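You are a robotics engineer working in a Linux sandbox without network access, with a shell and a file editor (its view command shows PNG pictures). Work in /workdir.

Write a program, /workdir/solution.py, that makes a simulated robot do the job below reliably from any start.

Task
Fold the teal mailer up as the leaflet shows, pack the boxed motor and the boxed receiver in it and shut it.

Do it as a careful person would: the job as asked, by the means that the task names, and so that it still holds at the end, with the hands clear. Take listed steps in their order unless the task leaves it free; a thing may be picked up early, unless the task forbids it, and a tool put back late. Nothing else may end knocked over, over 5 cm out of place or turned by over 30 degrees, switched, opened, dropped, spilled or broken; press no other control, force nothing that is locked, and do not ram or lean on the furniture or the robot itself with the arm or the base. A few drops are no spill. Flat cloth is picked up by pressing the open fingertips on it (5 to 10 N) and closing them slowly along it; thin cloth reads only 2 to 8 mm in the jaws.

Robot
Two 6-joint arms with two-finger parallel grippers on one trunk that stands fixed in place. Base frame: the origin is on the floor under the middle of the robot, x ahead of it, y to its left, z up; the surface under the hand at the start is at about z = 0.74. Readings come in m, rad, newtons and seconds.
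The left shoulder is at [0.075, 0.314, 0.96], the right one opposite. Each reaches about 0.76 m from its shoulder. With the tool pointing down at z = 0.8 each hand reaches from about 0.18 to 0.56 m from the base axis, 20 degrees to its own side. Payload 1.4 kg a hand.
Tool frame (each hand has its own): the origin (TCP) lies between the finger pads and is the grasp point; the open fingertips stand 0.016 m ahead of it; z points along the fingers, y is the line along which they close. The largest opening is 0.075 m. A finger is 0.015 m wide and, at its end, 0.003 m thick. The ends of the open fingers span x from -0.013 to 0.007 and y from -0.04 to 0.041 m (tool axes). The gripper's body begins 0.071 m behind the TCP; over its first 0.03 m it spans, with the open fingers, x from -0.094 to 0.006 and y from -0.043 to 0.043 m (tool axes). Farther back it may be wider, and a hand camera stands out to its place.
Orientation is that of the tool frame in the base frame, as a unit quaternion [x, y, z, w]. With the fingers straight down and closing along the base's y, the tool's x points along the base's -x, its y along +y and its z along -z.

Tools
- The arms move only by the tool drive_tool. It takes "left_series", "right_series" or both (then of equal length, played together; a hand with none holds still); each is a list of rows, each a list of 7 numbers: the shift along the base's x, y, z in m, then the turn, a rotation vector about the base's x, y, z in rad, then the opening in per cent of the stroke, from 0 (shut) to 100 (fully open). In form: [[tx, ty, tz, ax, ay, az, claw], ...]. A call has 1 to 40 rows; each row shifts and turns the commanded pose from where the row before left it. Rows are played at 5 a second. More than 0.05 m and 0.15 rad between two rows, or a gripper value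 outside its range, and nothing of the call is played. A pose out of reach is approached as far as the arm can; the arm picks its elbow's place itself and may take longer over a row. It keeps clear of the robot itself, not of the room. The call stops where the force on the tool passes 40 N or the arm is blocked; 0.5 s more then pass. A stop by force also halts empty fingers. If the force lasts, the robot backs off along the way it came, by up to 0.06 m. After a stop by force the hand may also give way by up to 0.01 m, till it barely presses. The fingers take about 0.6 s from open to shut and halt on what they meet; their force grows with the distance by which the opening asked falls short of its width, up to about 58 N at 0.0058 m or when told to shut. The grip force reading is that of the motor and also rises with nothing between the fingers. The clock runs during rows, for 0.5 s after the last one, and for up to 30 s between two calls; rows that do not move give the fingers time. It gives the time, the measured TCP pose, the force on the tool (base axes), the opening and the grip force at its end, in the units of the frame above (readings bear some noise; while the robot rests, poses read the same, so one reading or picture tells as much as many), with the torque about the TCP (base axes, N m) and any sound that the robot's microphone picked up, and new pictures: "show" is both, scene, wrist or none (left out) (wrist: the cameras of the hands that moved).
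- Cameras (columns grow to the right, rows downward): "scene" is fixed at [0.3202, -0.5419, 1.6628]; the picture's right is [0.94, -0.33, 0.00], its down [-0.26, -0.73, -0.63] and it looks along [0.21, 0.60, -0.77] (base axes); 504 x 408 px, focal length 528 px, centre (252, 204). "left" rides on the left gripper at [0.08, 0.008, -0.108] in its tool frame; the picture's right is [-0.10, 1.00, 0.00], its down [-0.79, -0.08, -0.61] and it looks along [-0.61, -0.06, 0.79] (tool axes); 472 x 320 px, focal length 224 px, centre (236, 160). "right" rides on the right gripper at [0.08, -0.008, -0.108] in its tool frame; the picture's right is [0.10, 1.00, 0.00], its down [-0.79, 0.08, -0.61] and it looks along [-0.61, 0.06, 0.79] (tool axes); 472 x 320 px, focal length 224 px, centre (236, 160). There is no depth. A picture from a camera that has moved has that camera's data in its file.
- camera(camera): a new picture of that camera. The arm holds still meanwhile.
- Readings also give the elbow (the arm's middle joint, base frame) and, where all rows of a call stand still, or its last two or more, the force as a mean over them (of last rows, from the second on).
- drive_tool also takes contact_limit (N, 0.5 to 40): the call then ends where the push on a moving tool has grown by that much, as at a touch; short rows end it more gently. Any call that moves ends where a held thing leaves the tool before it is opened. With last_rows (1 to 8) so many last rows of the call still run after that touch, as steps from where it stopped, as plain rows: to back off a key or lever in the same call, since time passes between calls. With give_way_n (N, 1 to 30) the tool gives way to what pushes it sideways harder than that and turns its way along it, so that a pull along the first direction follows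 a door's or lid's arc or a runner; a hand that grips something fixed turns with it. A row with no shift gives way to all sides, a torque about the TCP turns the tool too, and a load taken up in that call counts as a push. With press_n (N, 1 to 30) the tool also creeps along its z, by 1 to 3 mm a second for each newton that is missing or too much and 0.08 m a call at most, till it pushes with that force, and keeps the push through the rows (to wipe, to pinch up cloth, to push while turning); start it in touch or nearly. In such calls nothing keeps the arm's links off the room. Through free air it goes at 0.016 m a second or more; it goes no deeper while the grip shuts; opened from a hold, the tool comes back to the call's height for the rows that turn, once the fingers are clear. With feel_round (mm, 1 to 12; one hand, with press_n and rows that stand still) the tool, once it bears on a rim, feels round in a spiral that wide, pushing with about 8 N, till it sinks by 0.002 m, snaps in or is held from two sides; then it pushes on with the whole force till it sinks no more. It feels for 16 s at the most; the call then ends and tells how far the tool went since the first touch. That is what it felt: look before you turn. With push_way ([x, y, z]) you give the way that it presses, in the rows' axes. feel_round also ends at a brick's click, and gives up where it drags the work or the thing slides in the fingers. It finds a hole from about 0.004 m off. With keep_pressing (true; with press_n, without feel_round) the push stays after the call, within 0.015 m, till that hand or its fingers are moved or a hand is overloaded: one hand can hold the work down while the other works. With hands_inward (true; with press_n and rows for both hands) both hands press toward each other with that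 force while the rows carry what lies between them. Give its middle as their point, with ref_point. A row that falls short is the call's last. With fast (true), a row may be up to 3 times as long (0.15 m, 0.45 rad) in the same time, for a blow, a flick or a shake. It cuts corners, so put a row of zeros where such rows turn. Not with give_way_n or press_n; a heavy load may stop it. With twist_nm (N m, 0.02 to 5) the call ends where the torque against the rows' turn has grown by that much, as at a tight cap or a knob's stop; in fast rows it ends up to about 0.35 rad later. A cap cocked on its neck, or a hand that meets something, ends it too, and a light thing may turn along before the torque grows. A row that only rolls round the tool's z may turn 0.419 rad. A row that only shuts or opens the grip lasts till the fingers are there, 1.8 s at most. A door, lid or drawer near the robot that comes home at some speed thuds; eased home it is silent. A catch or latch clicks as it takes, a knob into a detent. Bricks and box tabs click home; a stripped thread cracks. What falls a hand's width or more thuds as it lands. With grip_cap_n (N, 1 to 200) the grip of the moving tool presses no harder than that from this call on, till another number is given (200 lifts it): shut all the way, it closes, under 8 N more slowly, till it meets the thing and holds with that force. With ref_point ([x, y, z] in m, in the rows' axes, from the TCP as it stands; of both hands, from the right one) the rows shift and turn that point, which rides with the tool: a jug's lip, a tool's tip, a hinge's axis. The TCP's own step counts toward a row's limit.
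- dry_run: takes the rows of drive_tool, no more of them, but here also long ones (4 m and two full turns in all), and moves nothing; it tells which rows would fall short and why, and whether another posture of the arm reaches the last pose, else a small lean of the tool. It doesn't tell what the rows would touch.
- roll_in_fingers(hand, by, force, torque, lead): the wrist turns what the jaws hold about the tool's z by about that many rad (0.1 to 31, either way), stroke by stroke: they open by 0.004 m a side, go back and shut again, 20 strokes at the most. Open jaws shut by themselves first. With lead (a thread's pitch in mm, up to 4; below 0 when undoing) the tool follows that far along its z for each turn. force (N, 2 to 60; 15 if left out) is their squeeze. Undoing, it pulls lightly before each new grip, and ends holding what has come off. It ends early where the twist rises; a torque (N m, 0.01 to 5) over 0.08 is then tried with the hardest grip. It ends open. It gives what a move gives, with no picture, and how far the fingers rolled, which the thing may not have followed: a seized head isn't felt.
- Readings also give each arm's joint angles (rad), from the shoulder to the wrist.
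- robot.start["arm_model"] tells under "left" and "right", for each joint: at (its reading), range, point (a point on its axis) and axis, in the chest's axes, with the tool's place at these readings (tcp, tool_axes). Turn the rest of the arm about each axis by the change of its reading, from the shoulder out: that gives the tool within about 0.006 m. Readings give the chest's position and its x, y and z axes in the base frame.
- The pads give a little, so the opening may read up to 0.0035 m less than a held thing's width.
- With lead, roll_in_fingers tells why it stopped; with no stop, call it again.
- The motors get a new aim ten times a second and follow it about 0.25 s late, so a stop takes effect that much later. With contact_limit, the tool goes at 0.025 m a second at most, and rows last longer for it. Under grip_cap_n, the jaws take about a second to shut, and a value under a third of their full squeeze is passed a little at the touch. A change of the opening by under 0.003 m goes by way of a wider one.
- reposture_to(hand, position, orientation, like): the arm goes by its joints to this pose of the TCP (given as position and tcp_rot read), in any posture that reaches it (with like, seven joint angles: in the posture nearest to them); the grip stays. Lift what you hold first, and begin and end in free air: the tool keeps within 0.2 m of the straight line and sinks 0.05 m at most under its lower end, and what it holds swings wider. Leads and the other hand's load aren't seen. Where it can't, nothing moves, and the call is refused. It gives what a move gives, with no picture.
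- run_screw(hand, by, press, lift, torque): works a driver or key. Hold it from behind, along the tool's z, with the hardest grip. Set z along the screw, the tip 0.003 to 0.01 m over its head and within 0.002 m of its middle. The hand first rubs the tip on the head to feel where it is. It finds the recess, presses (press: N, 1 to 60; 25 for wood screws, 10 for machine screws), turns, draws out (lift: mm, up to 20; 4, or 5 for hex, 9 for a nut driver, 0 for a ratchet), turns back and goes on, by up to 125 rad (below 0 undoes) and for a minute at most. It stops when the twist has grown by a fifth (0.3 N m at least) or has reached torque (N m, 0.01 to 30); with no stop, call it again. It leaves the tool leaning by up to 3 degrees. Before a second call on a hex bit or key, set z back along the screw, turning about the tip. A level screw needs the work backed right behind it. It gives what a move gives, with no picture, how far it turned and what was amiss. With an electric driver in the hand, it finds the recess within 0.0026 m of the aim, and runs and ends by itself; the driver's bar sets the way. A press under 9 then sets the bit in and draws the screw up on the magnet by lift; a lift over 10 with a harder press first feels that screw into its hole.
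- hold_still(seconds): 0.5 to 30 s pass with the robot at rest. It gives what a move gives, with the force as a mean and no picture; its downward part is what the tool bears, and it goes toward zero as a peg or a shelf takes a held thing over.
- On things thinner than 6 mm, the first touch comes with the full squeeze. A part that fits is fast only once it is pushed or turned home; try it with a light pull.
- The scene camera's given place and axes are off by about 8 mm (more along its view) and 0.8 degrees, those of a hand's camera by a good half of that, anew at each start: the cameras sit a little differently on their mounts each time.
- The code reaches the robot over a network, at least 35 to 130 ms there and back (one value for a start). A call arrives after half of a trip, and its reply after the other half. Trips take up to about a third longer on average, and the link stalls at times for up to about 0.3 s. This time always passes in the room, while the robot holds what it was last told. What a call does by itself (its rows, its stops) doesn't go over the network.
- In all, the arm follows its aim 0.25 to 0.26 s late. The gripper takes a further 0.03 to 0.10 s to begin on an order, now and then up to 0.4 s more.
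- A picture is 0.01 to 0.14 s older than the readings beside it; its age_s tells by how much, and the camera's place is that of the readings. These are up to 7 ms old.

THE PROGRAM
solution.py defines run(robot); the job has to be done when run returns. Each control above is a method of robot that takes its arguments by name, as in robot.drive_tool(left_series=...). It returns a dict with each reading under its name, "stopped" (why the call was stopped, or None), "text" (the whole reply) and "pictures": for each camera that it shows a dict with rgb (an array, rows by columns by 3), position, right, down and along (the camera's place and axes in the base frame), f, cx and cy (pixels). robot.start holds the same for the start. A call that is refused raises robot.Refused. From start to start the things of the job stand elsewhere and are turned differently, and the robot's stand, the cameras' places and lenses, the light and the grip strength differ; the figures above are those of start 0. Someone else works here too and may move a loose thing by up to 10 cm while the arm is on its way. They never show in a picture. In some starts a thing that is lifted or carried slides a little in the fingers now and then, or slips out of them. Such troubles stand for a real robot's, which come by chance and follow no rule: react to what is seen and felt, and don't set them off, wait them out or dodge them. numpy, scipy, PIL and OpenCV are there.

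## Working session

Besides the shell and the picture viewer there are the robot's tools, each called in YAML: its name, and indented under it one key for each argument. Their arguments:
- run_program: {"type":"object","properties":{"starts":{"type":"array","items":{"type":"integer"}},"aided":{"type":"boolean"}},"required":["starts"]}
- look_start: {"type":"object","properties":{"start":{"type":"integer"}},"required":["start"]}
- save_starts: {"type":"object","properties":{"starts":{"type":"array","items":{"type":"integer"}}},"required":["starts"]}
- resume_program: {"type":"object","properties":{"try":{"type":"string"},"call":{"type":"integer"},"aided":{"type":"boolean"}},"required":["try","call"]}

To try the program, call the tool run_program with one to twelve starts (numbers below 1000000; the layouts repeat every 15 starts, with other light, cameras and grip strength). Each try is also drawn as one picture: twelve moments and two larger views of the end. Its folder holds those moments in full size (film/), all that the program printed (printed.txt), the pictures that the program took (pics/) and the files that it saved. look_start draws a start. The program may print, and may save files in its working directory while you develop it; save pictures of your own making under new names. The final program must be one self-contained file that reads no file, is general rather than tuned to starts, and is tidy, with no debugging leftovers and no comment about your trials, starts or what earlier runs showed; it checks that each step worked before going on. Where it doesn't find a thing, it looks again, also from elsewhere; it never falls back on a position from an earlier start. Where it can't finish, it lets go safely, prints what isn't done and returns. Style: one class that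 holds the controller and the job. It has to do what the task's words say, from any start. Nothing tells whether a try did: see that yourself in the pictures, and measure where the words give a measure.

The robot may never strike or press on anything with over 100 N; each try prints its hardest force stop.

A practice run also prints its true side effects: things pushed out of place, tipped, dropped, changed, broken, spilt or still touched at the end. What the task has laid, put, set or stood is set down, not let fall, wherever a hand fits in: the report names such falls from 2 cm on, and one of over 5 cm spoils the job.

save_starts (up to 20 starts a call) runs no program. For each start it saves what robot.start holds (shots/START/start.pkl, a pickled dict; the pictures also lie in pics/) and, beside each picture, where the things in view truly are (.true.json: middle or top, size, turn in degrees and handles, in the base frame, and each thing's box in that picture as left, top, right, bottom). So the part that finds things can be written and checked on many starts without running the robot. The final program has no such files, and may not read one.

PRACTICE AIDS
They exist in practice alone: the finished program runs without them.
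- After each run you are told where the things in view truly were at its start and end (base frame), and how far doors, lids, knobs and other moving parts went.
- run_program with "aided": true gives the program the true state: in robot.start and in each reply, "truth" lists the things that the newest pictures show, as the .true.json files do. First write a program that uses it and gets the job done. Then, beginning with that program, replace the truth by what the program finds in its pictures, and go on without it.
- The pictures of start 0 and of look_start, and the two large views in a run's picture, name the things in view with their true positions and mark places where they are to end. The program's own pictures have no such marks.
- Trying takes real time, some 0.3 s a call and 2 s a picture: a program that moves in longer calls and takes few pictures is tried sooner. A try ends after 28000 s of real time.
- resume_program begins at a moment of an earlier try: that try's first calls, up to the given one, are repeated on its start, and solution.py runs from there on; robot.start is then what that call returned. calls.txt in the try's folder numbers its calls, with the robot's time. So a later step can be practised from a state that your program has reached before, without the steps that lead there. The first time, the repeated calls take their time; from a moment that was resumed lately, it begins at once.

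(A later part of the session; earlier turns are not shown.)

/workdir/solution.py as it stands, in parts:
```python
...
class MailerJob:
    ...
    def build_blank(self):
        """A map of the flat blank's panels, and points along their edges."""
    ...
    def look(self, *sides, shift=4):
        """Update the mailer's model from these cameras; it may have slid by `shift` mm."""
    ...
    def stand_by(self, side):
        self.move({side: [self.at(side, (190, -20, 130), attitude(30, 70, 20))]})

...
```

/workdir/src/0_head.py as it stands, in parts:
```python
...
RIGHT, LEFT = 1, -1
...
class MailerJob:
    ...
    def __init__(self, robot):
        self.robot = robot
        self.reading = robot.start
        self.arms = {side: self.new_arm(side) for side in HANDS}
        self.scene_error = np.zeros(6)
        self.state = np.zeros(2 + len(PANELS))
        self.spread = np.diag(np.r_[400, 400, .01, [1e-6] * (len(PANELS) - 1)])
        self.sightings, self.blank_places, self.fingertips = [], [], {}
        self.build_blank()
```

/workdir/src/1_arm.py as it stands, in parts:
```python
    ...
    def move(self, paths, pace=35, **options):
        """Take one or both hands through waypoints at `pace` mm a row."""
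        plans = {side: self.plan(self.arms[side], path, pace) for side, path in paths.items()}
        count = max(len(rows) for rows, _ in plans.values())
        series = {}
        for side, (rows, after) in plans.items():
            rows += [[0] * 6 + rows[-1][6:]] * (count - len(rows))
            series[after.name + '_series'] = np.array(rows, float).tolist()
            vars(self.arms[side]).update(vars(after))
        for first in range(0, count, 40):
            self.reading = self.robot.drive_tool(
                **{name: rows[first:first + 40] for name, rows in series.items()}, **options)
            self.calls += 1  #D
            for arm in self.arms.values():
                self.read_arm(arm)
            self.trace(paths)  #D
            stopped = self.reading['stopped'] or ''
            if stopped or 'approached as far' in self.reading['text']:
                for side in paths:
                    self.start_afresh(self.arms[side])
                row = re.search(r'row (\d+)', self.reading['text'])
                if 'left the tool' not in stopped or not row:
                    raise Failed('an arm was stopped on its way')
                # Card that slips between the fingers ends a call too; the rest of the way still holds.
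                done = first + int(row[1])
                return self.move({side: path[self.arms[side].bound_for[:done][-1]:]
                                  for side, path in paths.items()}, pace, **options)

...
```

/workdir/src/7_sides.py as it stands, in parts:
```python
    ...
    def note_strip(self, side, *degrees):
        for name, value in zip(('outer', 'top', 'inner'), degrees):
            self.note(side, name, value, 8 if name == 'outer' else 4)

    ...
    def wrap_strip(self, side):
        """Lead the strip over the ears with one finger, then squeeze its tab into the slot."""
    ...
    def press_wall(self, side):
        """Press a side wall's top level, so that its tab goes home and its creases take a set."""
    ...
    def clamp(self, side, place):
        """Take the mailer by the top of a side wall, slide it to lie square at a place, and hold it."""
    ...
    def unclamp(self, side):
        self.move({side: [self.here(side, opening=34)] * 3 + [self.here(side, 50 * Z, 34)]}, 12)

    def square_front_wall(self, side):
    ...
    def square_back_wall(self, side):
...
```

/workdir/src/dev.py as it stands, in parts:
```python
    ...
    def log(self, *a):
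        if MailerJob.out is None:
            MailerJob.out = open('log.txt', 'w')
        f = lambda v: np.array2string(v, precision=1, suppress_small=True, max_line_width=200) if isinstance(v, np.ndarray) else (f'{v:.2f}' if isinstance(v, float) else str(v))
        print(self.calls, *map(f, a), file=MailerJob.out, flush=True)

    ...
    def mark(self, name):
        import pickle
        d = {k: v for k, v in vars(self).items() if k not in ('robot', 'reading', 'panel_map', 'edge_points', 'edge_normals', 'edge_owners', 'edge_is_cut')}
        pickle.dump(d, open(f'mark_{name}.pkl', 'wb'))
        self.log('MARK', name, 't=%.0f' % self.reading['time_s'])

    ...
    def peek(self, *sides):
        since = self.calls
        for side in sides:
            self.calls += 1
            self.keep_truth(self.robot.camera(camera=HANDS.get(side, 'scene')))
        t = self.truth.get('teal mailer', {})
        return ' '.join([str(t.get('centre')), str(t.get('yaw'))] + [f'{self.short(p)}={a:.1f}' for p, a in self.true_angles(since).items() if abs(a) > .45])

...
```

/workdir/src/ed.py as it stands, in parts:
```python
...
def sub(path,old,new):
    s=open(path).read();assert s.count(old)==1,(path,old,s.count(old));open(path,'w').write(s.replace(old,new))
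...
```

```bash
cd /workdir/src; cat 5_tools.py 6_walls.py 7_sides.py dev.py mk.py x/a.py; cat ../dev/sim.py ../dev/l.sh
```

```text
    # ---- Handling card ----

    def lie(self, side, name, degrees=None):
        """Where a panel's flat coordinates lie for the right hand, at its own or another angle."""
        panel = name if name in BLANK else (name, side)
        state = self.state.copy()
        if degrees is not None:
            state[2 + PANELS.index(panel)] = np.radians(degrees)
        mirror = np.diag([side, 1., 1, 1])
        return mirror @ np.linalg.inv(self.mailer()) @ self.panel_frames(state)[0][PANELS.index(panel)] @ mirror

    @staticmethod
    def ahead(axes, way, finger=None):
        """How far the end of the shut fingers, or of one finger, reaches along `way` from its middle."""
        return np.abs(way @ axes) @ (6, 2.5 if finger is None else 1.25, 0)

    def against(self, side, name, point, axes, push=(0, 0, 0), gap=0):
        """A waypoint with the shut fingertips behind a point of a panel and the fingers just touching
        its outer face or its edge; `push` is in the panel's axes."""
        panel = self.lie(side, name)
        local = FINGER_EDGES @ (panel[:3, :3].T @ axes).T + (*point, 0)
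        behind = self.panel_at(local[:, :2]) == 1 + PANELS.index(name if name in BLANK else (name, RIGHT))
        return self.at(side, carry(panel, (*point, -gap - local[behind, 2].max())), axes, push=panel[:3, :3] @ push)

    def hold(self, side, place, axes, force=15):
        """Pin the card to the table with shut fingers."""
        x, y, z = place
        z += self.ahead(axes, Z)
        self.move({side: [self.at(side, (x, y, z) - axes[:, 2] * 45, axes), self.at(side, (x, y, z + 6), axes)]})
        self.move({side: [self.at(side, (x, y, z), axes), self.at(side, (x, y, z), axes, push=-force * Z)]}, 4)

    def let_go(self, side, back=15):
        self.move({side: [self.here(side), self.here(side, 6 * Z),
                          self.here(side, -back * self.arms[side].goal[:3, 2])]}, 12)

    def pry(self, side, name, edge, outward, axes, degrees, force, opening=60):
        """Lift a flat panel by the friction of one fingertip on its edge."""
        lower = axes[:, 1] * -np.sign(axes[2, 1]) * (opening / 2 + 1.25)
        offset = outward * self.ahead(axes, outward, 1) + Z * self.ahead(axes, Z, 1) - lower

        def go(pace, *steps):
            path = []
            for angle, gap, rise, inward, up in steps:
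                panel = self.lie(side, name, angle)
                path.append(self.at(side, carry(panel, edge) + offset + gap * outward + rise * Z, axes, opening,
                                    panel[:3, :3] @ (up * Z - inward * outward)))
            self.move({side: path}, pace)

        go(35, (0, 12, 35, 0, 0), (0, 7, 6, 0, 0))
        self.look(side)
        go(4, (0, 7, 0, 0, 0), (0, 7, 0, 0, -4))
        go(3, (0, 0, 0, 2.5, -4), (0, 0, 0, force + 2.5, -3.5))
        go(3, (0, 0, 0, force, -1), (0, 0, 0, force, 0),
           *[(angle, 0, 0, force, force * .4) for angle in np.linspace(0, degrees, 5)[1:]])
        self.log(self.peek(side))  #D
        go(6, (degrees * .6, 0, 0, force / 2, 0), (degrees / 2, 0, 0, 0, 0), (degrees / 2, 20, 0, 0, 0))

    def note(self, side, name, degrees, doubt=8):
        self.expect(name if name in BLANK else (name, side), degrees, doubt)

    def pinch(self, side, name, degrees, point, axes, opening=0, back=0, **options):
        """A waypoint with the fingers about a panel that stands at this angle; `axes` are given for the flat panel."""
        panel = self.lie(side, name, degrees)
        return self.at(side, carry(panel, (*point, CARD / 2) - back * axes[:, 2]), panel[:3, :3] @ axes, opening, **options)

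    def shifted(self, side, point, shift):
        """A waypoint shifted along the mailer's axes, without its push."""
        shift = self.mailer()[:3, :3] @ (np.array(shift) * (side, 1, 1))
        return SimpleNamespace(pose=frame(place=shift) @ point.pose, opening=point.opening, push=np.zeros(3))
    # ---- Front and back walls, and their ears ----

    def tipped(self, y, degrees):
        """The mailer's frame when it is tipped about a line on the table; above 0 its lid rises."""
        return self.mailer() @ hinge(X, Y * y, np.radians(degrees))

    def tip_up(self, side, x, degrees):
        """Tip the mailer's front up by pressing the leaning back wall down. Gives the way back."""
        def presser(share, gap=0):
            place = carry(self.lie(side, 'back', self.angle('back') - share * degrees), (x, 90, CARD + 3 + gap))
            return self.at(side, place, attitude(14, 45, 85))

        self.move({side: [presser(0, 40), presser(0, 8)]})
        self.move({side: [presser(share) for share in np.linspace(0, 1, 6)]}, 6)
        return [presser(.5), presser(0, 5), presser(0, 40)]

    def start_back_wall(self):
        """Pry up an ear of the back wall, and lift the wall by it."""
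        axes = attitude(48, 90, 0, 5)
        above = axes[:, 1] * np.sign(axes[2, 1]) * 13

        def scoop(x, z, push=0):
            return self.at(RIGHT, (x, 72, z) + above, axes, 24, -push * X)

        def grip(degrees, opening, back=0):
            self.expect('back', degrees, 5)
            place = carry(self.lie(RIGHT, 'back ear', 42), (97, 72, CARD / 2))
            tool = turn(X, degrees) @ axes
            return self.at(RIGHT, place - back * tool[:, 2], tool, opening)

        self.hold(LEFT, (10, 20, CARD), attitude(35, 70, 10), 16)
        self.pry(RIGHT, 'back ear', (119, 68, 0), X, attitude(8, 90, 0, -18), 48, 5)
        self.note(RIGHT, 'back ear', 11)
        self.move({RIGHT: [self.at(RIGHT, (160, 72, 45), axes, 24)]})
        self.look(RIGHT)
        self.let_go(LEFT, 30)
        self.hold(LEFT, (-30, 15, CARD), attitude(48, 0, 90), 18)
        self.move({RIGHT: [scoop(140, 22), scoop(126, 4)]})
        self.move({RIGHT: [scoop(102, 3, 1.5)]}, 4)
        self.move({RIGHT: [grip(0, 10), grip(0, 0)]}, 3)
        self.move({RIGHT: [grip(degrees, 0) for degrees in (10, 20, 30, 40)]}, 5)
        self.move({RIGHT: [grip(20, 0), grip(20, 20), grip(20, 20, 45)]}, 6)
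        self.note(RIGHT, 'back ear', 21)
        self.expect('back', 15, 6)
        self.look(RIGHT)

    def raise_back_wall(self):
        def poker(degrees, force, gap=0):
            angles = [np.interp(degrees, (15, 60, 90, 120), column)
                      for column in zip((55, 70, 0), (55, 85, 0), (52, 95, 0), (50, 100, 15))]
            self.expect('back', degrees, 8)
            self.expect('lid', force * 7, 4)
            return self.against(RIGHT, 'tuck', (np.interp(degrees, (50, 100), (54, 40)), 198), attitude(*angles),
                                force * np.array([0, -.3, 1]), gap)

        under = poker(self.angle('back'), 0, 5)
        self.move({RIGHT: [self.shifted(RIGHT, under, (80, -40, 60)), self.shifted(RIGHT, under, (30, -3, 12))]})
        self.move({RIGHT: [under]}, 6)
        self.move({RIGHT: [poker(degrees, 1.5) for degrees in range(20, 116, 10)]}, 10)
        self.log('poked', self.peek(RIGHT))  #D
        self.move({RIGHT: [poker(*step) for step in [(100, 1.2), (85, .8), (70, .4), (60, 0)]]}, 15)
        self.move({RIGHT: [self.shifted(RIGHT, poker(60, 0), (45, 0, 35)),
                           self.at(RIGHT, (150, 50, 200), attitude(40, 80, 10)),
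                           self.at(RIGHT, (190, -20, 130), attitude(35, 70, 20))]})
        self.expect('back', 50, 10)
        self.expect('lid', 8, 5)
        self.let_go(LEFT, 40)
        self.move({LEFT: [self.at(LEFT, (60, 10, 110), attitude(25, 55, 60))]})
        self.look(RIGHT, LEFT)

    def raise_front_wall(self, most=112):
        rest, axes = self.angle('back'), attitude(90, 0, 90, -15)

        def grip(tip, slope, opening=0, back=0, down=0):
            return self.pinch(RIGHT, 'front', slope - tip, (35, -80), axes, opening, back,
                              origin=self.tipped(44.5, -tip), push=turn(X, tip) @ Z * -down)

        tip = rest - 3
        release = self.tip_up(LEFT, 50, tip)
        self.move({RIGHT: [grip(tip, tip, 50, 70)]})
        self.log('tipped', self.peek(RIGHT, 0))  #D
        self.move({RIGHT: [grip(tip, tip, 50), grip(tip, tip, 25), grip(tip, tip)]}, 8)
        self.move({LEFT: release + [self.at(LEFT, (140, 40, 130), attitude(25, 70, 45))]}, 20)
        self.log('pinched', self.arms[RIGHT].width, self.peek(LEFT))  #D
        self.move({RIGHT: [grip(tip * (1 - share), tip + (62 - tip) * min(1, 2 * share), down=3) for share in (.25, .5, .75, 1)]}, 8)
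        self.log('down', self.peek(LEFT))  #D
        self.move({RIGHT: [grip(0, slope, down=6) for slope in np.linspace(70, most, 5)]}, 8)
        self.log('most', self.peek(LEFT))  #D
        self.move({RIGHT: [grip(0, 90, down=3), grip(0, 70, down=1), grip(0, 58), grip(0, 58, 30), grip(0, 58, 30, 60)]}, 12)
        self.expect('front', most / 2, 8)
        self.look(RIGHT, LEFT, shift=8)

    def crease_front_wall(self):
        """Fold the front wall as far as it goes and hold it there, so that it springs back to near upright."""
        def poker(degrees, force=0, gap=0):
            self.expect('front', degrees, 8)
            return self.against(RIGHT, 'front', (48, -88), attitude(32, 25, 75, -12), force * Z, gap)

        behind = poker(self.angle('front'), gap=6)
        self.move({LEFT: [self.at(LEFT, (75, 15, 100), attitude(35, 75, 45))]})
        self.hold(LEFT, (30, 25, CARD), attitude(35, 75, 45), 18)
        self.move({RIGHT: [self.shifted(RIGHT, behind, (15, -20, 40)), behind]}, 15)
        self.move({RIGHT: [poker(degrees, 3) for degrees in range(75, 126, 12)] + [poker(135, 4)]}, 6)
        self.wait(12)
        self.move({RIGHT: [poker(degrees, (degrees - 75) / 25) for degrees in range(120, 74, -15)]
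                   + [poker(72, gap=6), self.shifted(RIGHT, poker(72, gap=6), (15, -15, 50))]}, 10)
        self.expect('front', 80, 8)
        self.let_go(LEFT, 80)
        self.look(RIGHT, LEFT, shift=8)

    def fold_ear(self, side, wall):
        """Push an ear round from behind, past square."""
        name, rest = wall + ' ear', self.angle(wall)
        point, first, last = {'front': ((108, -66), (40, 92, -25, -8), (40, 92, -25, -8)),
                              'back': ((109, 72), (55, 102, -5, -21), (55, 90, -15, -25))}[wall]
        start = self.angle((name, side))

        def poker(degrees, force=0, gap=0):
            self.note(side, name, degrees)
            self.expect(wall, rest + force * 6 * np.cos(np.radians(degrees)), 3)
            axes = attitude(*np.add(first, np.clip(degrees / 45, 0, 1) * np.subtract(last, first)))
            return self.against(side, name, point, axes, force * Z, gap)

        behind = poker(start, gap=5)
        self.move({side: [self.shifted(side, behind, (60, -10, 50)), self.shifted(side, behind, (32, 0, 6))]})
        self.move({side: [behind]}, 6)
        self.move({side: [poker(degrees, 1.8) for degrees in np.linspace(start + 8, 112, 10)]}, 6)
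        self.log(name, self.peek(side))  #D
        self.move({side: [poker(90, .9), poker(67), poker(54, gap=4)]}, 10)
        self.move({side: [self.shifted(side, poker(54, gap=4), (45, -5, 30))]})
        self.look(side)

    def pin(self, side, tipped=0):
        """Hold the mailer's floor down for the other hand, after bringing it back from being tipped."""
        def finger(degrees, height, shift=(0, 0, 0), lean=.33, force=0):
            place = carry(np.linalg.inv(self.mailer()) @ self.tipped(44.5, -degrees), (20, 2, height))
            return self.at(side, place + shift, turn(X, -lean * degrees) @ attitude(14, 60, 0), push=-force * Z)

        self.move({side: [finger(tipped, 9, (12, .6 * tipped - 8, 75), 0), finger(tipped, 17)]})
        self.move({side: [finger(degrees, 8) for degrees in np.linspace(tipped, 0, 4)[:4 if tipped else 1]]
                   + [finger(0, 4.5), finger(0, 4.5, force=16)]}, 6)

    def stand_by(self, side):
        self.move({side: [self.at(side, (190, -20, 130), attitude(30, 70, 20))]})

    def fold_ears(self, side):
        self.stand_by(side)
        self.pin(-side)
        for wall in ('front', 'back'):
            self.fold_ear(side, wall)
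        self.let_go(-side, 70)

    # ---- Side walls ----

    def note_strip(self, side, *degrees):
        for name, value in zip(('outer', 'top', 'inner'), degrees):
            self.note(side, name, value, 8 if name == 'outer' else 4)

    def lift_strip(self, side):
        """Get the fingertips under a side strip while the mailer is tipped, and crease its outer wall."""
        def poker(degrees, force=0, gap=0):
            self.note_strip(side, degrees, force * 3, force * 2)
            return self.against(side, 'inner', (185, -8), attitude(50, 90, 0, -20), force * Z, gap)

        under = self.at(side, (187, -10, 9), attitude(50, 90, 0, -20))
        self.move({side: [self.shifted(side, under, (70, 0, 90)), self.shifted(side, under, (60, 0, 30))]})
        self.move({-side: [self.at(-side, (40, 50, 140), attitude(14, 45, 70))]})
        release = self.tip_up(-side, 28, self.angle('back') - 5)
        self.move({side: [self.shifted(side, under, (30, 0, 3)), under]}, 12)
        self.log('under', self.peek(side))  #D
        self.move({-side: release + [self.at(-side, (35, 65, 125), attitude(14, 60, 50))]}, 15)
        self.pin(-side, self.angle('back'))
        self.log('pinned', self.peek(-side))  #D
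        self.move({side: [poker(degrees, 1.4) for degrees in range(20, 91, 10)]}, 8)
        self.log('raised', self.peek(-side))  #D
        self.move({side: [poker(70, .7), poker(48), poker(40, gap=10)]}, 14)
        self.move({side: [self.shifted(side, poker(40, gap=10), (45, 0, 15))]})
        self.note_strip(side, 41, 1, 1)
        self.look(side, -side, shift=8)

    def wrap_strip(self, side):
        """Lead the strip over the ears with one finger, then squeeze its tab into the slot."""
        def finger(angles, normal=0, push=(0, 0, 0), gap=0, opening=58):
            self.note_strip(side, *angles)
            panel = self.lie(side, 'inner')
            tilt = np.interp(sum(angles), (90, 135, 160, 195, 220, 240), (48, 50, 40, 31, 18, 4))
            axes = attitude(tilt, 90, 0, np.interp(sum(angles), (100, 200), (-20, -28)))
            place = carry(panel, (188, 2, -gap - self.ahead(axes, panel[:3, 2], 1)))
            return self.at(side, place + turn(Y, tilt) @ X * opening / 2, axes, opening, panel[:3, 2] * normal + push)

        def jaws(opening, height=21, outside=86, down=0):
            return self.at(side, (outside - max(opening, 10) / 2, 2, height), attitude(-3, 90, 0, -28), opening, -down * Z)

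        start = finger([self.angle((name, side)) for name in ('outer', 'top', 'inner')], gap=5)
        self.move({side: [self.shifted(side, start, (35, 0, -5))]})
        self.move({side: [start]}, 10)
        for group in [[((60, 3, 2), 1), ((75, 4, 3), 1.3), ((89, 6, 5), 1.6), ((90, 16, 12), 2.6),
                       ((90, 35, 11), 2.2), ((90, 55, 9), 1.8, -.5 * X), ((90, 75, 10), 1.5, -X)],
                      [((89, 92, 18), 1.8, -X), ((88, 92, 40), 2), ((88, 90, 60), 2)]]:
            self.move({side: [finger(*step) for step in group]}, 5)
            self.log(group[-1][0], self.peek(-side))  #D
        self.move({side: [finger((88, 90, 60), 2, opening=opening) for opening in (50, 42, 36)]}, 5)
        self.let_go(-side, 75)
        self.move({-side: [self.at(-side, (110, 0, 110), attitude(30, 80, 15))]})
        self.log('ready', self.peek(-side))  #D
        self.move({side: [jaws(28), jaws(28), jaws(22), jaws(22)]}, 5)
        for opening in (13, 11.5, 10, 8):
            self.move({side: [jaws(opening + 6, 18), jaws(opening + 6, 18), jaws(opening + 6, 26), jaws(opening + 6, 26)]}, 4)
            self.move({side: [jaws(opening, 26), jaws(opening, 26), jaws(opening, 22, down=3), jaws(opening, 15, down=4)]}, 3)
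            self.log(opening, self.peek(-side))  #D
        self.move({side: [jaws(30, outside=95)] * 3}, 5)
        self.log('open', self.peek(-side))  #D
        self.move({side: [jaws(30, 90, 95)]}, 12)
        self.note_strip(side, 89, 82, 97)

    def press_wall(self, side):
        """Press a side wall's top level, so that its tab goes home and its creases take a set."""
        def presser(height, force=0):
            return self.at(side, (78, 0, height), attitude(0, 0, 80), push=-force * Z)

        self.move({side: [presser(85), presser(68)]}, 15)
        self.move({side: [presser(61), presser(61, 12)]}, 3)
        self.log('pressed', self.peek(-side))  #D
        self.wait(10)
        self.move({side: [presser(61), presser(90)]}, 8)
        self.log('free', self.peek(-side))  #D
        self.note_strip(side, 89, 87, 92)


    def clamp(self, side, place):
        """Take the mailer by the top of a side wall, slide it to lie square at a place, and hold it."""
        def jaws(height, opening):
            return self.at(side, (79.7, -20, height), attitude(0, 90, 0, -28), opening)

        self.move({side: [jaws(100, 34), jaws(70, 34), jaws(46, 34)]}, 20)
        self.move({side: [jaws(46, 16), jaws(46, 4), jaws(46, 4)]})
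        self.state[:3] = *place, -np.pi / 2
        self.move({side: [jaws(46, 4)]}, 6)
        self.look(-side, shift=6)

    def unclamp(self, side):
        self.move({side: [self.here(side, opening=34)] * 3 + [self.here(side, 50 * Z, 34)]}, 12)

    def square_front_wall(self, side):
        def poker(degrees, force=0, gap=0):
            self.expect('front', degrees, 8)
            return self.against(side, 'front', (52, -88), attitude(28, 50, 75, -12), force * Z, gap)

        rest = self.angle('front')
        behind = poker(rest, gap=6)
        self.move({side: [self.shifted(side, behind, (15, -15, 50)), behind]}, 15)
        self.move({side: [poker(degrees, 3) for degrees in np.linspace(rest, 93, 4)]}, 4)
        self.log('front', self.peek(side))  #D
        self.wait(10)
        self.move({side: [poker(85), poker(78, gap=6), self.shifted(side, poker(78, gap=6), (15, -10, 60))]}, 8)
        self.expect('front', 88, 8)

    def square_back_wall(self, side):
        def poker(degrees, force, gap=0):
            angles = [np.interp(degrees, (15, 60, 90, 120), column)
                      for column in zip((55, 70, 0), (55, 85, 0), (52, 95, 0), (50, 100, 15))]
            self.expect('back', degrees, 8)
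            self.expect('lid', 7 + force * 5, 4)
            return self.against(side, 'tuck', (np.interp(degrees, (50, 100), (54, 40)), 198), attitude(*angles),
                                force * np.array([0, -.3, 1]), gap)

        rest = self.angle('back')
        under = poker(rest, 0, 5)
        self.move({side: [self.shifted(side, under, (75, -50, 40)), self.shifted(side, under, (30, -6, 10))]})
        self.move({side: [under]}, 6)
        for a,b in ((rest,70),(70,92)):
            self.move({side: [poker(degrees, 1.8) for degrees in np.linspace(a, b, 4)]}, 8)
            self.log('poked', self.peek(side,0))  #D
        self.wait(10)
        self.move({side: [poker(*step) for step in [(85, .8), (70, .4), (55, 0)]]}, 15)
        self.move({side: [self.shifted(side, poker(55, 0), (60, 0, 35))]})
        self.log('left', self.peek(side,0))  #D
        self.expect('back', 80, 15)
    # ---- development ----
    calls = 0
    verbose = True
    truth = {}
    out = None

    def log(self, *a):
        if MailerJob.out is None:
            MailerJob.out = open('log.txt', 'w')
        f = lambda v: np.array2string(v, precision=1, suppress_small=True, max_line_width=200) if isinstance(v, np.ndarray) else (f'{v:.2f}' if isinstance(v, float) else str(v))
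        print(self.calls, *map(f, a), file=MailerJob.out, flush=True)

    def keep_truth(self, reply):
        for t in reply.get('truth') or []:
            self.truth[t['name']] = dict(t, call=self.calls)

    def true_angles(self, since):
        out = {}
        for p in PANELS[1:]:
            n = p if isinstance(p, str) else HANDS[p[1]] + ' ' + p[0]
            n = n.replace('wing', 'lid wing').replace('top', 'wall top').replace('outer', 'outer wall').replace('inner', 'inner wall')
            n = {'front': 'front wall', 'back': 'back wall', 'tuck': 'tuck flap'}.get(n, n)
            t = self.truth.get('teal mailer ' + n)
            if t and t['call'] > since:
                out[p] = t['now']
        return out

    @staticmethod
    def short(p):
        return p if isinstance(p, str) else 'RL'[p[1] < 0] + ''.join(w[0] for w in p[0].split())

    def trace(self, paths):
        M = self.mailer()
        for side in paths if self.verbose or self.reading['stopped'] or 'heard' in self.reading['text'] else ():
            arm = self.arms[side]
            mirror = np.array([side, 1, 1])
            err = (self.true_pose(arm, arm.joints)[:3, 3] - arm.goal[:3, 3]) @ M[:3, :3] * mirror
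            ex = [l[:260].replace("out of reach, approached as far as the arm can","OOR") for l in self.reading['text'].split('\n') if not l.startswith(('left_', 'right_', 'left joints', 'right joints', 'time_s', 'chest', 'stops so far'))]
            self.log(' ', arm.name[0], self.tip(side), 'e', err, 'F', self.felt(side) @ M[:3, :3] * mirror, 'w%.0f' % arm.width, *ex, *(['GAP %.0f' % self.gap()] if self.gap() < 35 else []))

    def mark(self, name):
        import pickle
        d = {k: v for k, v in vars(self).items() if k not in ('robot', 'reading', 'panel_map', 'edge_points', 'edge_normals', 'edge_owners', 'edge_is_cut')}
        pickle.dump(d, open(f'mark_{name}.pkl', 'wb'))
        self.log('MARK', name, 't=%.0f' % self.reading['time_s'])

    def overlay(self, view, state, name):
        im = cv2.resize(np.uint8(255 * (view.rgb / 255) ** .8), None, fx=2, fy=2, interpolation=cv2.INTER_CUBIC)
        if hasattr(view, 'hits') and len(view.hits) == len(view.edges.points):
            for p, h in zip(self.visible_edges(view, state).pixels if 0 else view.edges.pixels, view.hits):
                cv2.circle(im, tuple(np.int32((p * 2 + .5) * 8)), 8, (255, 255, 0) if h else (255, 0, 0), -1, shift=3)
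        cv2.drawContours(im, cv2.findContours(cv2.resize(view.hidden, None, fx=2, fy=2), cv2.RETR_LIST, cv2.CHAIN_APPROX_SIMPLE)[0], -1, (120, 120, 255))
        cv2.imwrite(name, im[..., ::-1])

    def save_look(self, views, spread, true):
        import pickle
        vs = [dict(vars(v), rgb=np.uint8(v.rgb), teal=None, tint=None) for v in views]
        pickle.dump((vs, self.state.copy(), spread, true), open(f'look_{self.calls:03d}.pkl', 'wb'))

    def report(self, views, fit, true):
        d = (fit.state[:2] - self.state[:2])
        a = np.degrees(fit.state[3:]); sd = np.degrees(np.sqrt(np.diag(fit.spread)[3:]))
        txt = ' '.join(f"{self.short(p)}={v:.0f}" + (f"~{s:.0f}" if s > 2.5 else '') + (f"({true[p]:.0f})" if p in true else '') for p, v, s in zip(PANELS[1:], a, sd) if abs(v) > 2.5 or abs(true.get(p, 0)) > 1.5)
        self.log('LOOK', [v.side for v in views], '%.2f/%d' % (fit.share, fit.sought.sum()), fit.state[:2], '%.1f' % wrap(np.degrees(fit.state[2])), 'd', d, txt)
        for v in views:
            self.overlay(v, fit.state, f'v{self.calls:03d}_{HANDS.get(v.side, "scene")[0]}.jpg')

    def peek(self, *sides):
        since = self.calls
        for side in sides:
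            self.calls += 1
            self.keep_truth(self.robot.camera(camera=HANDS.get(side, 'scene')))
        t = self.truth.get('teal mailer', {})
        return ' '.join([str(t.get('centre')), str(t.get('yaw'))] + [f'{self.short(p)}={a:.1f}' for p, a in self.true_angles(since).items() if abs(a) > .45])

    _clouds = {}

    def cloud(self, w):
        from scipy.spatial import ConvexHull
        w = int(round(w / 5) * 5)
        if w not in self._clouds:
            P = []
            for piece in self.hand_shape(w):
                for t in piece[ConvexHull(piece).simplices].astype(float):
                    n = int(max(np.linalg.norm(t[0] - t[1]), np.linalg.norm(t[0] - t[2]), np.linalg.norm(t[1] - t[2])) / 9) + 1
                    P += [t[0] + (t[1] - t[0]) * i / n + (t[2] - t[0]) * j / n for i in range(n + 1) for j in range(n + 1 - i)]
            P = np.array(P)
            self._clouds[w] = P[np.unique(np.round(P / 8), axis=0, return_index=True)[1]]
        return self._clouds[w]

    def body(self, arm, joints):
        pose, p, ax = self.chain(arm, joints)
        links = np.vstack([np.linspace(a, b, 14) for a, b in [(p[2], p[3]), (p[3], p[4]), (p[4], p[5]), (p[4] - 30 * ax[4], p[4] + 30 * ax[4])]])
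        return carry(pose, self.cloud(arm.width)), links

    def gap(self, joints=None):
        from scipy.spatial import cKDTree
        if joints is None:
            shift = lambda arm: self.true_pose(arm, arm.joints) @ np.linalg.inv(self.chain(arm, arm.joints)[0])
            a, b = [[carry(shift(arm), q) for q in self.body(arm, arm.joints)] for arm in self.arms.values()]
        else:
            a, b = [self.body(arm, q) for arm, q in zip(self.arms.values(), joints)]
        return min(cKDTree(a[i]).query(b[k], distance_upper_bound=160)[0].min() - 36 * (i + k) for i in (0, 1) for k in (0, 1))

#!/usr/bin/env python3
"""mk.py final | mk.py [exp.py] [RUN mark]"""
import sys,glob,base64,zlib,os,pickle
os.chdir('/workdir/src');a=sys.argv[1:]
parts=sorted(glob.glob('[0-8]*_*.py'));body=''.join(open(p).read() for p in parts)
if a==['final']:
    s=''.join(l for l in (body+open('9_tail.py').read()).splitlines(True) if not l.rstrip().endswith('#D'))
else:
    s=body+open('dev.py').read()
    if a and a[0].endswith('.py'): s+='\n'+open('x/lib.py').read()+open('x/'+a.pop(0)).read()
    else: s+='\ndef exp(job): job.run()\n'
    if a:
        d=glob.glob(f'/workdir/runs/{a[0]}*')[0];raw=open(f'{d}/mark_{a[1]}.pkl','rb').read()
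        s+=f'''
def run(robot):
    import pickle,zlib,base64
    job=MailerJob.__new__(MailerJob);vars(job).update(pickle.loads(zlib.decompress(base64.b64decode({base64.b64encode(zlib.compress(raw))!r}))))
    job.robot,job.reading=robot,robot.start;job.build_blank()
    for arm in job.arms.values(): job.read_arm(arm)
    exp(job)
'''
        print('resume',d[9:],pickle.loads(raw)['calls'])
    else: s+='\ndef run(robot):\n    exp(MailerJob(robot))\n'
open(os.environ.get('OUT','/workdir/solution.py'),'w').write(s)

def exp(j):
    j.verbose=False
    j.lift_strip(RIGHT);j.let_go(LEFT,110);j.lift_strip(LEFT);j.look(LEFT,shift=8);j.mark('lifted')
    j.wrap_strip(LEFT);j.look(RIGHT,LEFT,shift=8);j.press_wall(LEFT);j.move({RIGHT:[j.at(RIGHT,(260,0,110),attitude(40,90,0,-15))]});j.pin(LEFT);j.look(RIGHT);j.mark('left')
    j.wrap_strip(RIGHT);j.look(RIGHT,LEFT,shift=8);j.press_wall(RIGHT);j.stand_by(RIGHT);j.look(RIGHT,LEFT);j.mark('sides');j.verbose=True
    j.clamp(LEFT,(378,0));j.square_front_wall(RIGHT);j.log(j.peek(RIGHT));j.square_back_wall(RIGHT);j.unclamp(LEFT);j.log(j.peek(RIGHT,LEFT,0));j.look(RIGHT,LEFT);j.mark('square')
#!/usr/bin/env python3
"""dry-run solution.py offline on a fake robot that goes where it is told (finds unreachable poses and crashes)"""
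import sys,os,pickle,glob,numpy as np,runpy,traceback
from scipy.spatial.transform import Rotation
os.makedirs('/tmp/sim',exist_ok=True);os.chdir('/tmp/sim')
G=runpy.run_path('/workdir/solution.py');MJ=G['MailerJob']
st=pickle.load(open('/workdir/shots/3/start.pkl','rb'))
class Rb:
    start=st;t=0
    def drive_tool(s,**k):
        s.t+=.2*max(len(v) for n,v in k.items() if n.endswith('series'))+.7
        return dict(st,stopped=None,text='',time_s=s.t)
    def hold_still(s,**k): return dict(st,stopped=None,text='',time_s=s.t)
def read_arm(self,arm):
    if not hasattr(arm,'wanted'): return old(self,arm)
    arm.joints=arm.wanted;arm.read=self.chain(arm,arm.joints)[0];arm.width=max(arm.opening,2.5)
old=MJ.read_arm;MJ.read_arm=read_arm
MJ.true_angles=lambda s,k:{p:99 for p in G['PANELS']}
MJ.peek=lambda s,*a:'';MJ.look=lambda s,*a,**k:True;MJ.mark=lambda s,n:None
def trace(self,paths):
    for a in self.arms.values():
        if not hasattr(a,'rows'): a.rows=[(a.wanted,self.solve(a,a.aim,a.wanted)[0],a.opening)]
    rows=[a.rows if a.side in paths else a.rows[-1:] for a in self.arms.values()]
    n=max(map(len,rows));g=[];m=[]
    for i in sorted({*range(0,n,2),n-1}):
        r=[x[min(i,len(x)-1)] for x in rows]
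        for a,x in zip(self.arms.values(),r): a.width=x[2]
        g.append([self.gap([x[k] for x in r]) for k in (0,1)]+[i])
    g=np.array(g);w=[]
    for a,rr in zip(self.arms.values(),rows):
        if a.side in paths:
            q=np.array([x[k] for x in rr for k in (0,1)]);mg=np.minimum(q-a.limits[:,0],np.minimum(a.limits[:,1],[9,9,2.75,9,9,9])-q).min(0)
            if mg.min()<.12: w.append(f'{a.name[0]}J{mg.argmin()+1} {mg.min():.2f}')
    for k,nm in enumerate(('GAP','AIMGAP')):
        if g[:,k].min()<(12,22)[k]: w.append(f'{nm} {g[:,k].min():.0f}@{g[g[:,k].argmin(),2]:.0f}/{n}')
    if os.environ.get('V'): print(self.calls,g.round().tolist())
    if w: print(self.calls,[f'{f.name}:{f.lineno}' for f in traceback.extract_stack()[-5:-2] if 'solution' in f.filename],*w)
MJ.trace=trace
MJ.log=lambda s,*a:print(*a) if a and a[0]=='UNREACH' else None
r=Rb()
try: G['run'](r);print('ok t=%.0f'%r.t)
except Exception: print(traceback.format_exc(limit=-5)[-900:])
#!/bin/bash
# print the log of the newest (or given) run
d=$(ls -d /workdir/runs/${1:-}* | tail -1); echo $d; sed 's/  */ /g; s/\[ /[/g; s/ \]/]/g' $d/log.txt
```

```bash
cd /workdir/src; cat > /tmp/e.py <<'E'
from ed import *
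sub('7_sides.py',"""gap=0, opening=58):
            self.note_strip(side, *angles)
""","""gap=0, opening=58):
            self.note_strip(side, *angles)
            opening = min(opening, .7 * sum(angles))
""")
sub('7_sides.py',"""        for opening in (13, 11.5, 10, 8):
""","""        self.clicked = False
        for opening in (13, 11.5, 10, 8):
""")
sub('7_sides.py',"""            self.log(opening, self.peek(-side))  #D
""","""            self.log(opening, self.peek(-side))  #D
            if self.clicked:
                break
""")
sub('1_arm.py',"""            stopped = self.reading['stopped'] or ''
""","""            self.clicked |= 'click' in self.reading['text']
            stopped = self.reading['stopped'] or ''
""")
sub('0_head.py',"""        self.build_blank()
""","""        self.clicked = False
        self.build_blank()
""")
sub('dev.py',"    calls = 0\n","    calls = 0\n    clicked = False\n")
E
python3 /tmp/e.py 2>&1 || PYTHONPATH=$PYTHONPATH:. python3 /tmp/e.py; cat ed.py
cat > x/a.py <<'E'
def exp(j):
    j.verbose=False
    j.wrap_strip(RIGHT);j.look(RIGHT,LEFT,shift=8);j.press_wall(RIGHT);j.stand_by(RIGHT);j.look(RIGHT,LEFT);j.mark('sides');j.verbose=True
    j.clamp(LEFT,(378,0));j.square_front_wall(RIGHT);j.log(j.peek(RIGHT));j.square_back_wall(RIGHT);j.unclamp(LEFT);j.log(j.peek(RIGHT,LEFT,0));j.look(RIGHT,LEFT);j.mark('square')
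E
./mk.py a.py 077 left; grep -n "clicked" ../solution.py | head; python3 ../dev/sim.py
```

```text
Traceback (most recent call last):
  File "/tmp/e.py", line 1, in <module>
    from ed import *
ModuleNotFoundError: No module named 'ed'
import re
def sub(path,old,new):
    s=open(path).read();assert s.count(old)==1,(path,old,s.count(old));open(path,'w').write(s.replace(old,new))
def fn(path,name,new):
    "replace a def (method or function) by name"
    s=open(path).read()
    m=re.search(r'^( *)(@staticmethod\n *)?def '+name+r'\(',s,re.M);assert m,name
    ind=m.group(1);e=re.compile(r'\n\n+(?= {0,%d}\S)'%len(ind)).search(s,m.end())
    end=e.start()+1 if e else len(s.rstrip('\n'))+1
    open(path,'w').write(s[:m.start()]+new.strip('\n')+'\n'+s[end:] if new.strip() else s[:m.start()]+s[end:].lstrip('\n'))
resume runs/077_start11 220
150:        self.clicked = False
304:            self.clicked |= 'click' in self.reading['text']
1077:        self.clicked = False
1082:            if self.clicked:
1154:    clicked = False
225 ['run:1352', 'exp:1344', 'wrap_strip:1072'] GAP 12@2/3
226 ['exp:1344', 'wrap_strip:1073', 'let_go:833'] GAP 11@6/15 AIMGAP 9@6/15
248 ['run:1352', 'exp:1345', 'square_front_wall:1125'] AIMGAP 18@2/11
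ok t=92
```

resume_program:
  try: "runs/077_start11"
  call: 220
  aided: true

```text
start 11: the program crashed; ended at 440 s after 8 calls; force stops 0; side effects: mb box right inner is still touched; picture: runs/078_start11/film.png
truly, at the start (base frame, m): teal mailer middle [0.485, -0.05, 0.741], turned -88.0 degrees; boxed motor middle [0.521, 0.229, 0.75], turned -107.0 degrees; teal mailer inside top [0.489, -0.05, 0.743], turned -88.0 degrees; boxed receiver middle [0.601, -0.247, 0.748], turned -136.0 degrees; stubby aerial middle [0.418, 0.51, 0.761], turned -90.0 degrees; pink drone battery middle [0.42, 0.42, 0.753], turned -93.0 degrees; red thumb nut middle [0.416, -0.503, 0.747], turned -90.0 degrees; red thumb nut middle [0.416, -0.555, 0.747], turned -90.0 degrees; purple thumb nut middle [0.418, 0.563, 0.748], turned -90.0 degrees; guard post middle [0.49, -0.515, 0.784], turned -90.0 degrees; guard post middle [0.49, -0.56, 0.784], turned -90.0 degrees; brass spacer block middle [0.416, -0.635, 0.746], turned -87.0 degrees; guard post middle [0.49, -0.605, 0.784], turned -90.0 degrees; yellow push-on propeller middle [0.548, 0.408, 0.748], turned -39.0 degrees; red push-on propeller middle [0.548, 0.533, 0.748], turned -70.0 degrees; top plate middle [0.418, 0.725, 0.746], turned -88.0 degrees
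truly, at the end (base frame, m): teal mailer middle [0.375, 0.107, 0.773], turned -93.0 degrees; boxed motor middle [0.523, 0.242, 0.75], turned -95.0 degrees; boxed receiver middle [0.601, -0.247, 0.748], turned -136.0 degrees; teal mailer right wall top middle [0.394, -0.024, 0.8], turned to 2.7 degrees (shut 90.0, open 0.0); teal mailer right inner wall middle [0.408, -0.047, 0.815], turned to 2.4 degrees (shut 90.0, open 0.0); teal mailer right outer wall middle [0.382, 0.001, 0.786], turned to 39.2 degrees (shut 90.0, open 0.0); teal mailer right back ear middle [0.428, 0.011, 0.755], turned to 46.6 degrees (shut 90.0, open 0.0); teal mailer right front ear middle [0.361, 0.017, 0.826], turned to 55.1 degrees (shut 90.0, open 0.0); teal mailer right lid wing middle [0.5, 0.007, 0.747], turned to 1.2 degrees (shut 90.0, open 0.0); teal mailer back wall middle [0.435, 0.104, 0.741], turned to 45.1 degrees (shut 90.0, open 0.0); teal mailer front wall middle [0.351, 0.109, 0.832], turned to 61.0 degrees (shut 90.0, open 0.0); teal mailer lid middle [0.506, 0.099, 0.746], turned to 6.4 degrees (shut 90.0, open 0.0); teal mailer tuck flap middle [0.573, 0.095, 0.754], turned to 0.5 degrees (shut 90.0, open 0.0); teal mailer left inner wall middle [0.42, 0.202, 0.812], turned to 62.0 degrees (shut 90.0, open 0.0); teal mailer left front ear middle [0.372, 0.197, 0.826], turned to 59.3 degrees (shut 90.0, open 0.0); teal mailer left outer wall middle [0.395, 0.21, 0.787], turned to 43.9 degrees (shut 90.0, open 0.0)
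truly, parts that move: teal mailer left inner wall turns from 90 (shut) to 0 (open) degrees: -0 at the start, -0 to 107.7 on the way, 62 at the end; teal mailer left wall top turns from 90 (shut) to 0 (open) degrees: -0 at the start, -0 to 96.2 on the way, 55.4 at the end; teal mailer left back ear turns from 90 (shut) to 0 (open) degrees: 54.7 at the start, 54.4 to 93.1 on the way, 54.4 at the end; teal mailer front wall turns from 90 (shut) to 0 (open) degrees: 74.7 at the start, 60.9 to 74.7 on the way, 61 at the end; teal mailer right front ear turns from 90 (shut) to 0 (open) degrees: 50.2 at the start, 50.2 to 86.2 on the way, 55.1 at the end; teal mailer left outer wall turns from 90 (shut) to 0 (open) degrees: 0.1 at the start, 0.1 to 92.6 on the way, 43.9 at the end; teal mailer left lid wing turns from 90 (shut) to 0 (open) degrees: 0.1 at the start, 0 to 0.6 on the way, 0.6 at the end; teal mailer right back ear turns from 90 (shut) to 0 (open) degrees: 54 at the start, 46.6 to 84.7 on the way, 46.6 at the end
Traceback (most recent call last):
  File "solution.py", line 1352, in run
    exp(job)
    ~~~^^^^^
  File "solution.py", line 1344, in exp
    j.wrap_strip(RIGHT);j.look(RIGHT,LEFT,shift=8);j.press_wall(RIGHT);j.stand_by(RIGHT);j.look(RIGHT,LEFT);j.mark('sides');j.verbose=True
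    ~~~~~~~~~~~~^^^^^^^
  File "solution.py", line 1073, in wrap_strip
    self.let_go(-side, 75)
    ~~~~~~~~~~~^^^^^^^^^^^
  File "solution.py", line 833, in let_go
    self.move({side: [self.here(side), self.here(side, 6 * Z),
    ~~~~~~~~~^^^^^^^^^^^^^^^^^^^^^^^^^^^^^^^^^^^^^^^^^^^^^^^^^
  File "solution.py", line 311, in move
    raise Failed('an arm was stopped on its way')
<run_path>.Failed: an arm was stopped on its way
```

```bash
cd /workdir; dev/l.sh | cut -c1-420; dev/l.sh 077 | tail -32 | cut -c1-260; cat runs/078*/calls.txt | tail -12 | cut -c1-200
```

```text
/workdir/runs/078_start11
224 (90, 75, 10) [0.375, 0.092, 0.772] -91.0 front=61.1 back=43.4 lid=6.3 tuck=0.5 Rfe=59.3 Rw=1.2 Ro=43.8 Rt=1.9 Ri=1.7 Lfe=59.5 Lbe=54.4 Lo=43.9
226 (88, 90, 60) [0.375, 0.106, 0.773] -93.0 front=60.9 back=45.9 lid=6.4 tuck=0.5 Rfe=57.0 Rw=1.2 Ro=41.3 Rt=2.4 Ri=2.3 Lfe=59.3 Lbe=54.4 Lw=0.6 Lo=43.9
/workdir/runs/077_start11
153 under [0.424, -0.017, 0.774] -89.0 front=74.7 back=45.4 lid=7.0 Rfe=50.2 Rbe=53.9 Lfe=51.3 Lbe=54.6
157 pinned [0.41, -0.016, 0.741] -87.0 front=74.5 back=44.3 lid=7.0 Rfe=50.2 Rbe=53.9 Ro=7.4 Rt=3.9 Ri=3.4 Lfe=51.2 Lbe=54.6 Lo=0.9
159 raised [0.409, -0.016, 0.741] -87.0 front=63.1 back=43.4 lid=7.0 Rfe=86.2 Rbe=84.7 Ro=84.1 Rt=9.3 Ri=8.1 Lfe=51.2 Lbe=54.6 Lo=0.9
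163 LOOK [1, -1] 0.82/267 [406.1 -2.7] -84.7 d [-1.6 0.5] front=65(64) back=43(43) lid=7(7) Rfe=56(56) Rbe=54~3(54) Ro=37(38) Ri=3~3(1) Lfe=51(51) Lbe=53(54)
170 under [0.422, -0.015, 0.772] -87.0 front=64.7 back=43.2 lid=6.6 Rfe=55.3 Rbe=53.9 Ro=36.6 Rt=1.2 Lbe=54.5 Lo=0.6
174 pinned [0.41, -0.017, 0.741] -88.0 front=64.7 back=43.2 lid=6.6 Rfe=55.0 Rbe=53.9 Ro=36.2 Rt=1.2 Lfe=51.2 Lbe=54.5 Lo=6.2 Lt=3.3 Li=2.8
176 raised [0.41, -0.017, 0.741] -88.0 front=62.8 back=43.0 lid=6.6 Rfe=53.5 Rbe=53.9 Ro=36.2 Rt=1.2 Lfe=86.7 Lbe=85.4 Lo=85.0 Lt=8.8 Li=7.7
180 LOOK [-1, 1] 0.73/249 [408.7 -2.8] -86.0 d [2.6 -0.1] front=63(63) back=43(43) lid=7(7) Rfe=53(53) Rbe=52(54) Ro=36(36) Ri=3~3 Lfe=56(56) Lbe=55(55) Lo=38(38) Li=3~3(1)
181 LOOK [-1] 0.65/160 [410.9 -5.5] -86.5 d [2.2 -2.7] front=63(63) back=43(43) lid=7(7) Rfe=53(53) Rbe=54(54) Ro=36(36) Ri=3~3 Lfe=56(56) Lbe=55(55) Lo=39(38)
181 MARK lifted t=345
185 (90, 75, 10) [0.41, -0.017, 0.741] -88.0 front=62.8 back=43.0 Rfe=53.3 Rbe=53.9 Ro=36.0 Rt=1.2 Lfe=95.9 Lbe=93.6 Lo=93.0 Lt=68.5 Li=12.4
187 (88, 90, 60) [0.41, -0.017, 0.741] -88.0 front=62.8 back=42.9 Rfe=53.3 Rbe=53.9 Ro=35.9 Rt=1.2 Lfe=87.6 Lbe=86.9 Lo=87.0 Lt=96.4 Li=48.2
191 ready [0.409, -0.008, 0.741] -89.0 front=62.9 back=43.0 Rfe=53.0 Rbe=53.8 Ro=35.6 Rt=1.1 Ri=1.2 Lfe=87.9 Lbe=87.2 Lo=87.3 Lt=97.3 Li=49.6
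193 l [71.6 5.2 21.6] e [-4.9 3.2 -4.4] F [1.5 -2.1 4.] w17 stopped in row 2 (left hand): the held thing left the tool; the commanded pose is now the measured one
195 l [85.1 -6.6 6.6] e [5.6 -8.6 -8.4] F [0. -0.1 -1.5] w13 heard: click
196 13 [0.407, -0.017, 0.741] -90.0 front=63.0 back=43.0 Rfe=52.0 Rbe=53.7 Ro=34.6 Rt=0.9 Ri=1.0 Lfe=88.8 Lbe=88.5 Lo=89.0 Lt=86.4 Li=93.4
199 11.50 [0.402, -0.017, 0.741] -90.0 front=63.0 back=43.0 Rfe=51.8 Rbe=53.7 Ro=34.4 Rt=0.9 Ri=1.0 Lfe=88.9 Lbe=88.7 Lo=89.1 Lt=90.8 Li=89.7
202 10 [0.399, -0.018, 0.741] -90.0 front=63.1 back=43.0 Rfe=51.4 Rbe=53.6 Ro=34.0 Rt=0.9 Ri=1.0 Lfe=90.4 Lbe=90.4 Lo=90.7 Lt=91.2 Li=89.4
205 8 [0.4, -0.021, 0.741] -90.0 front=63.1 back=43.0 Rfe=51.3 Rbe=53.6 Ro=33.8 Rt=0.8 Ri=1.0 Lfe=90.4 Lbe=90.3 Lo=90.6 Lt=90.9 Li=89.7
207 open [0.4, -0.022, 0.741] -89.0 front=63.1 back=43.0 Rfe=51.3 Rbe=53.6 Ro=33.8 Rt=0.8 Ri=1.0 Lfe=88.7 Lbe=88.4 Lo=88.8 Lt=90.3 Li=89.0
210 LOOK [1, -1] 0.85/298 [400.9 -6.3] -87.2 d [-10. -0.7] front=63 back=43 lid=7 Rfe=52(51) Rbe=54(54) Ro=34(34) Lfe=89(89) Lbe=88(88) Lo=92(89) Lt=90~4(90) Li=89~4(89)
213 pressed [0.4, -0.022, 0.742] -90.0 front=63.1 Rfe=51.3 Rbe=53.6 Ro=33.8 Rt=0.8 Ri=1.0 Lfe=88.7 Lbe=88.4 Lo=88.8 Lt=91.1 Li=88.2
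216 free [0.4, -0.022, 0.741] -90.0 Rfe=51.2 Rbe=53.6 Ro=33.8 Rt=0.8 Ri=1.0 Lfe=88.6 Lbe=88.4 Lo=88.8 Lt=91.3 Li=88.0
220 LOOK [1] 0.94/126 [400.5 -5.2] -87.0 d [-0.4 1.] front=63(63) back=43(43) lid=7(7) Rfe=51(51) Rbe=54(54) Ro=34(34) Lfe=89(89) Lbe=88(88) Lo=89~8(89) Lt=91~4(91) Li=88~4(88)
220 MARK left t=421
222 r [224.7 2.4 25.7] e [31.1 0.4 -7.] F [-18.8 10.6 -16.1] w58 stopped in row 3 (right hand): the force on the tool passed its limit at 40 N (the readings are from after the stop); the commanded pose is now the measured one
217 415.1 s drive_tool
218 418.9 s drive_tool
219 421.5 s drive_tool
220 421.6 s camera
221 423.3 s drive_tool
222 425.1 s drive_tool
223 433.0 s drive_tool
224 433.0 s camera
225 437.1 s drive_tool
226 437.2 s camera
227 438.4 s drive_tool
228 440.4 s drive_tool
```

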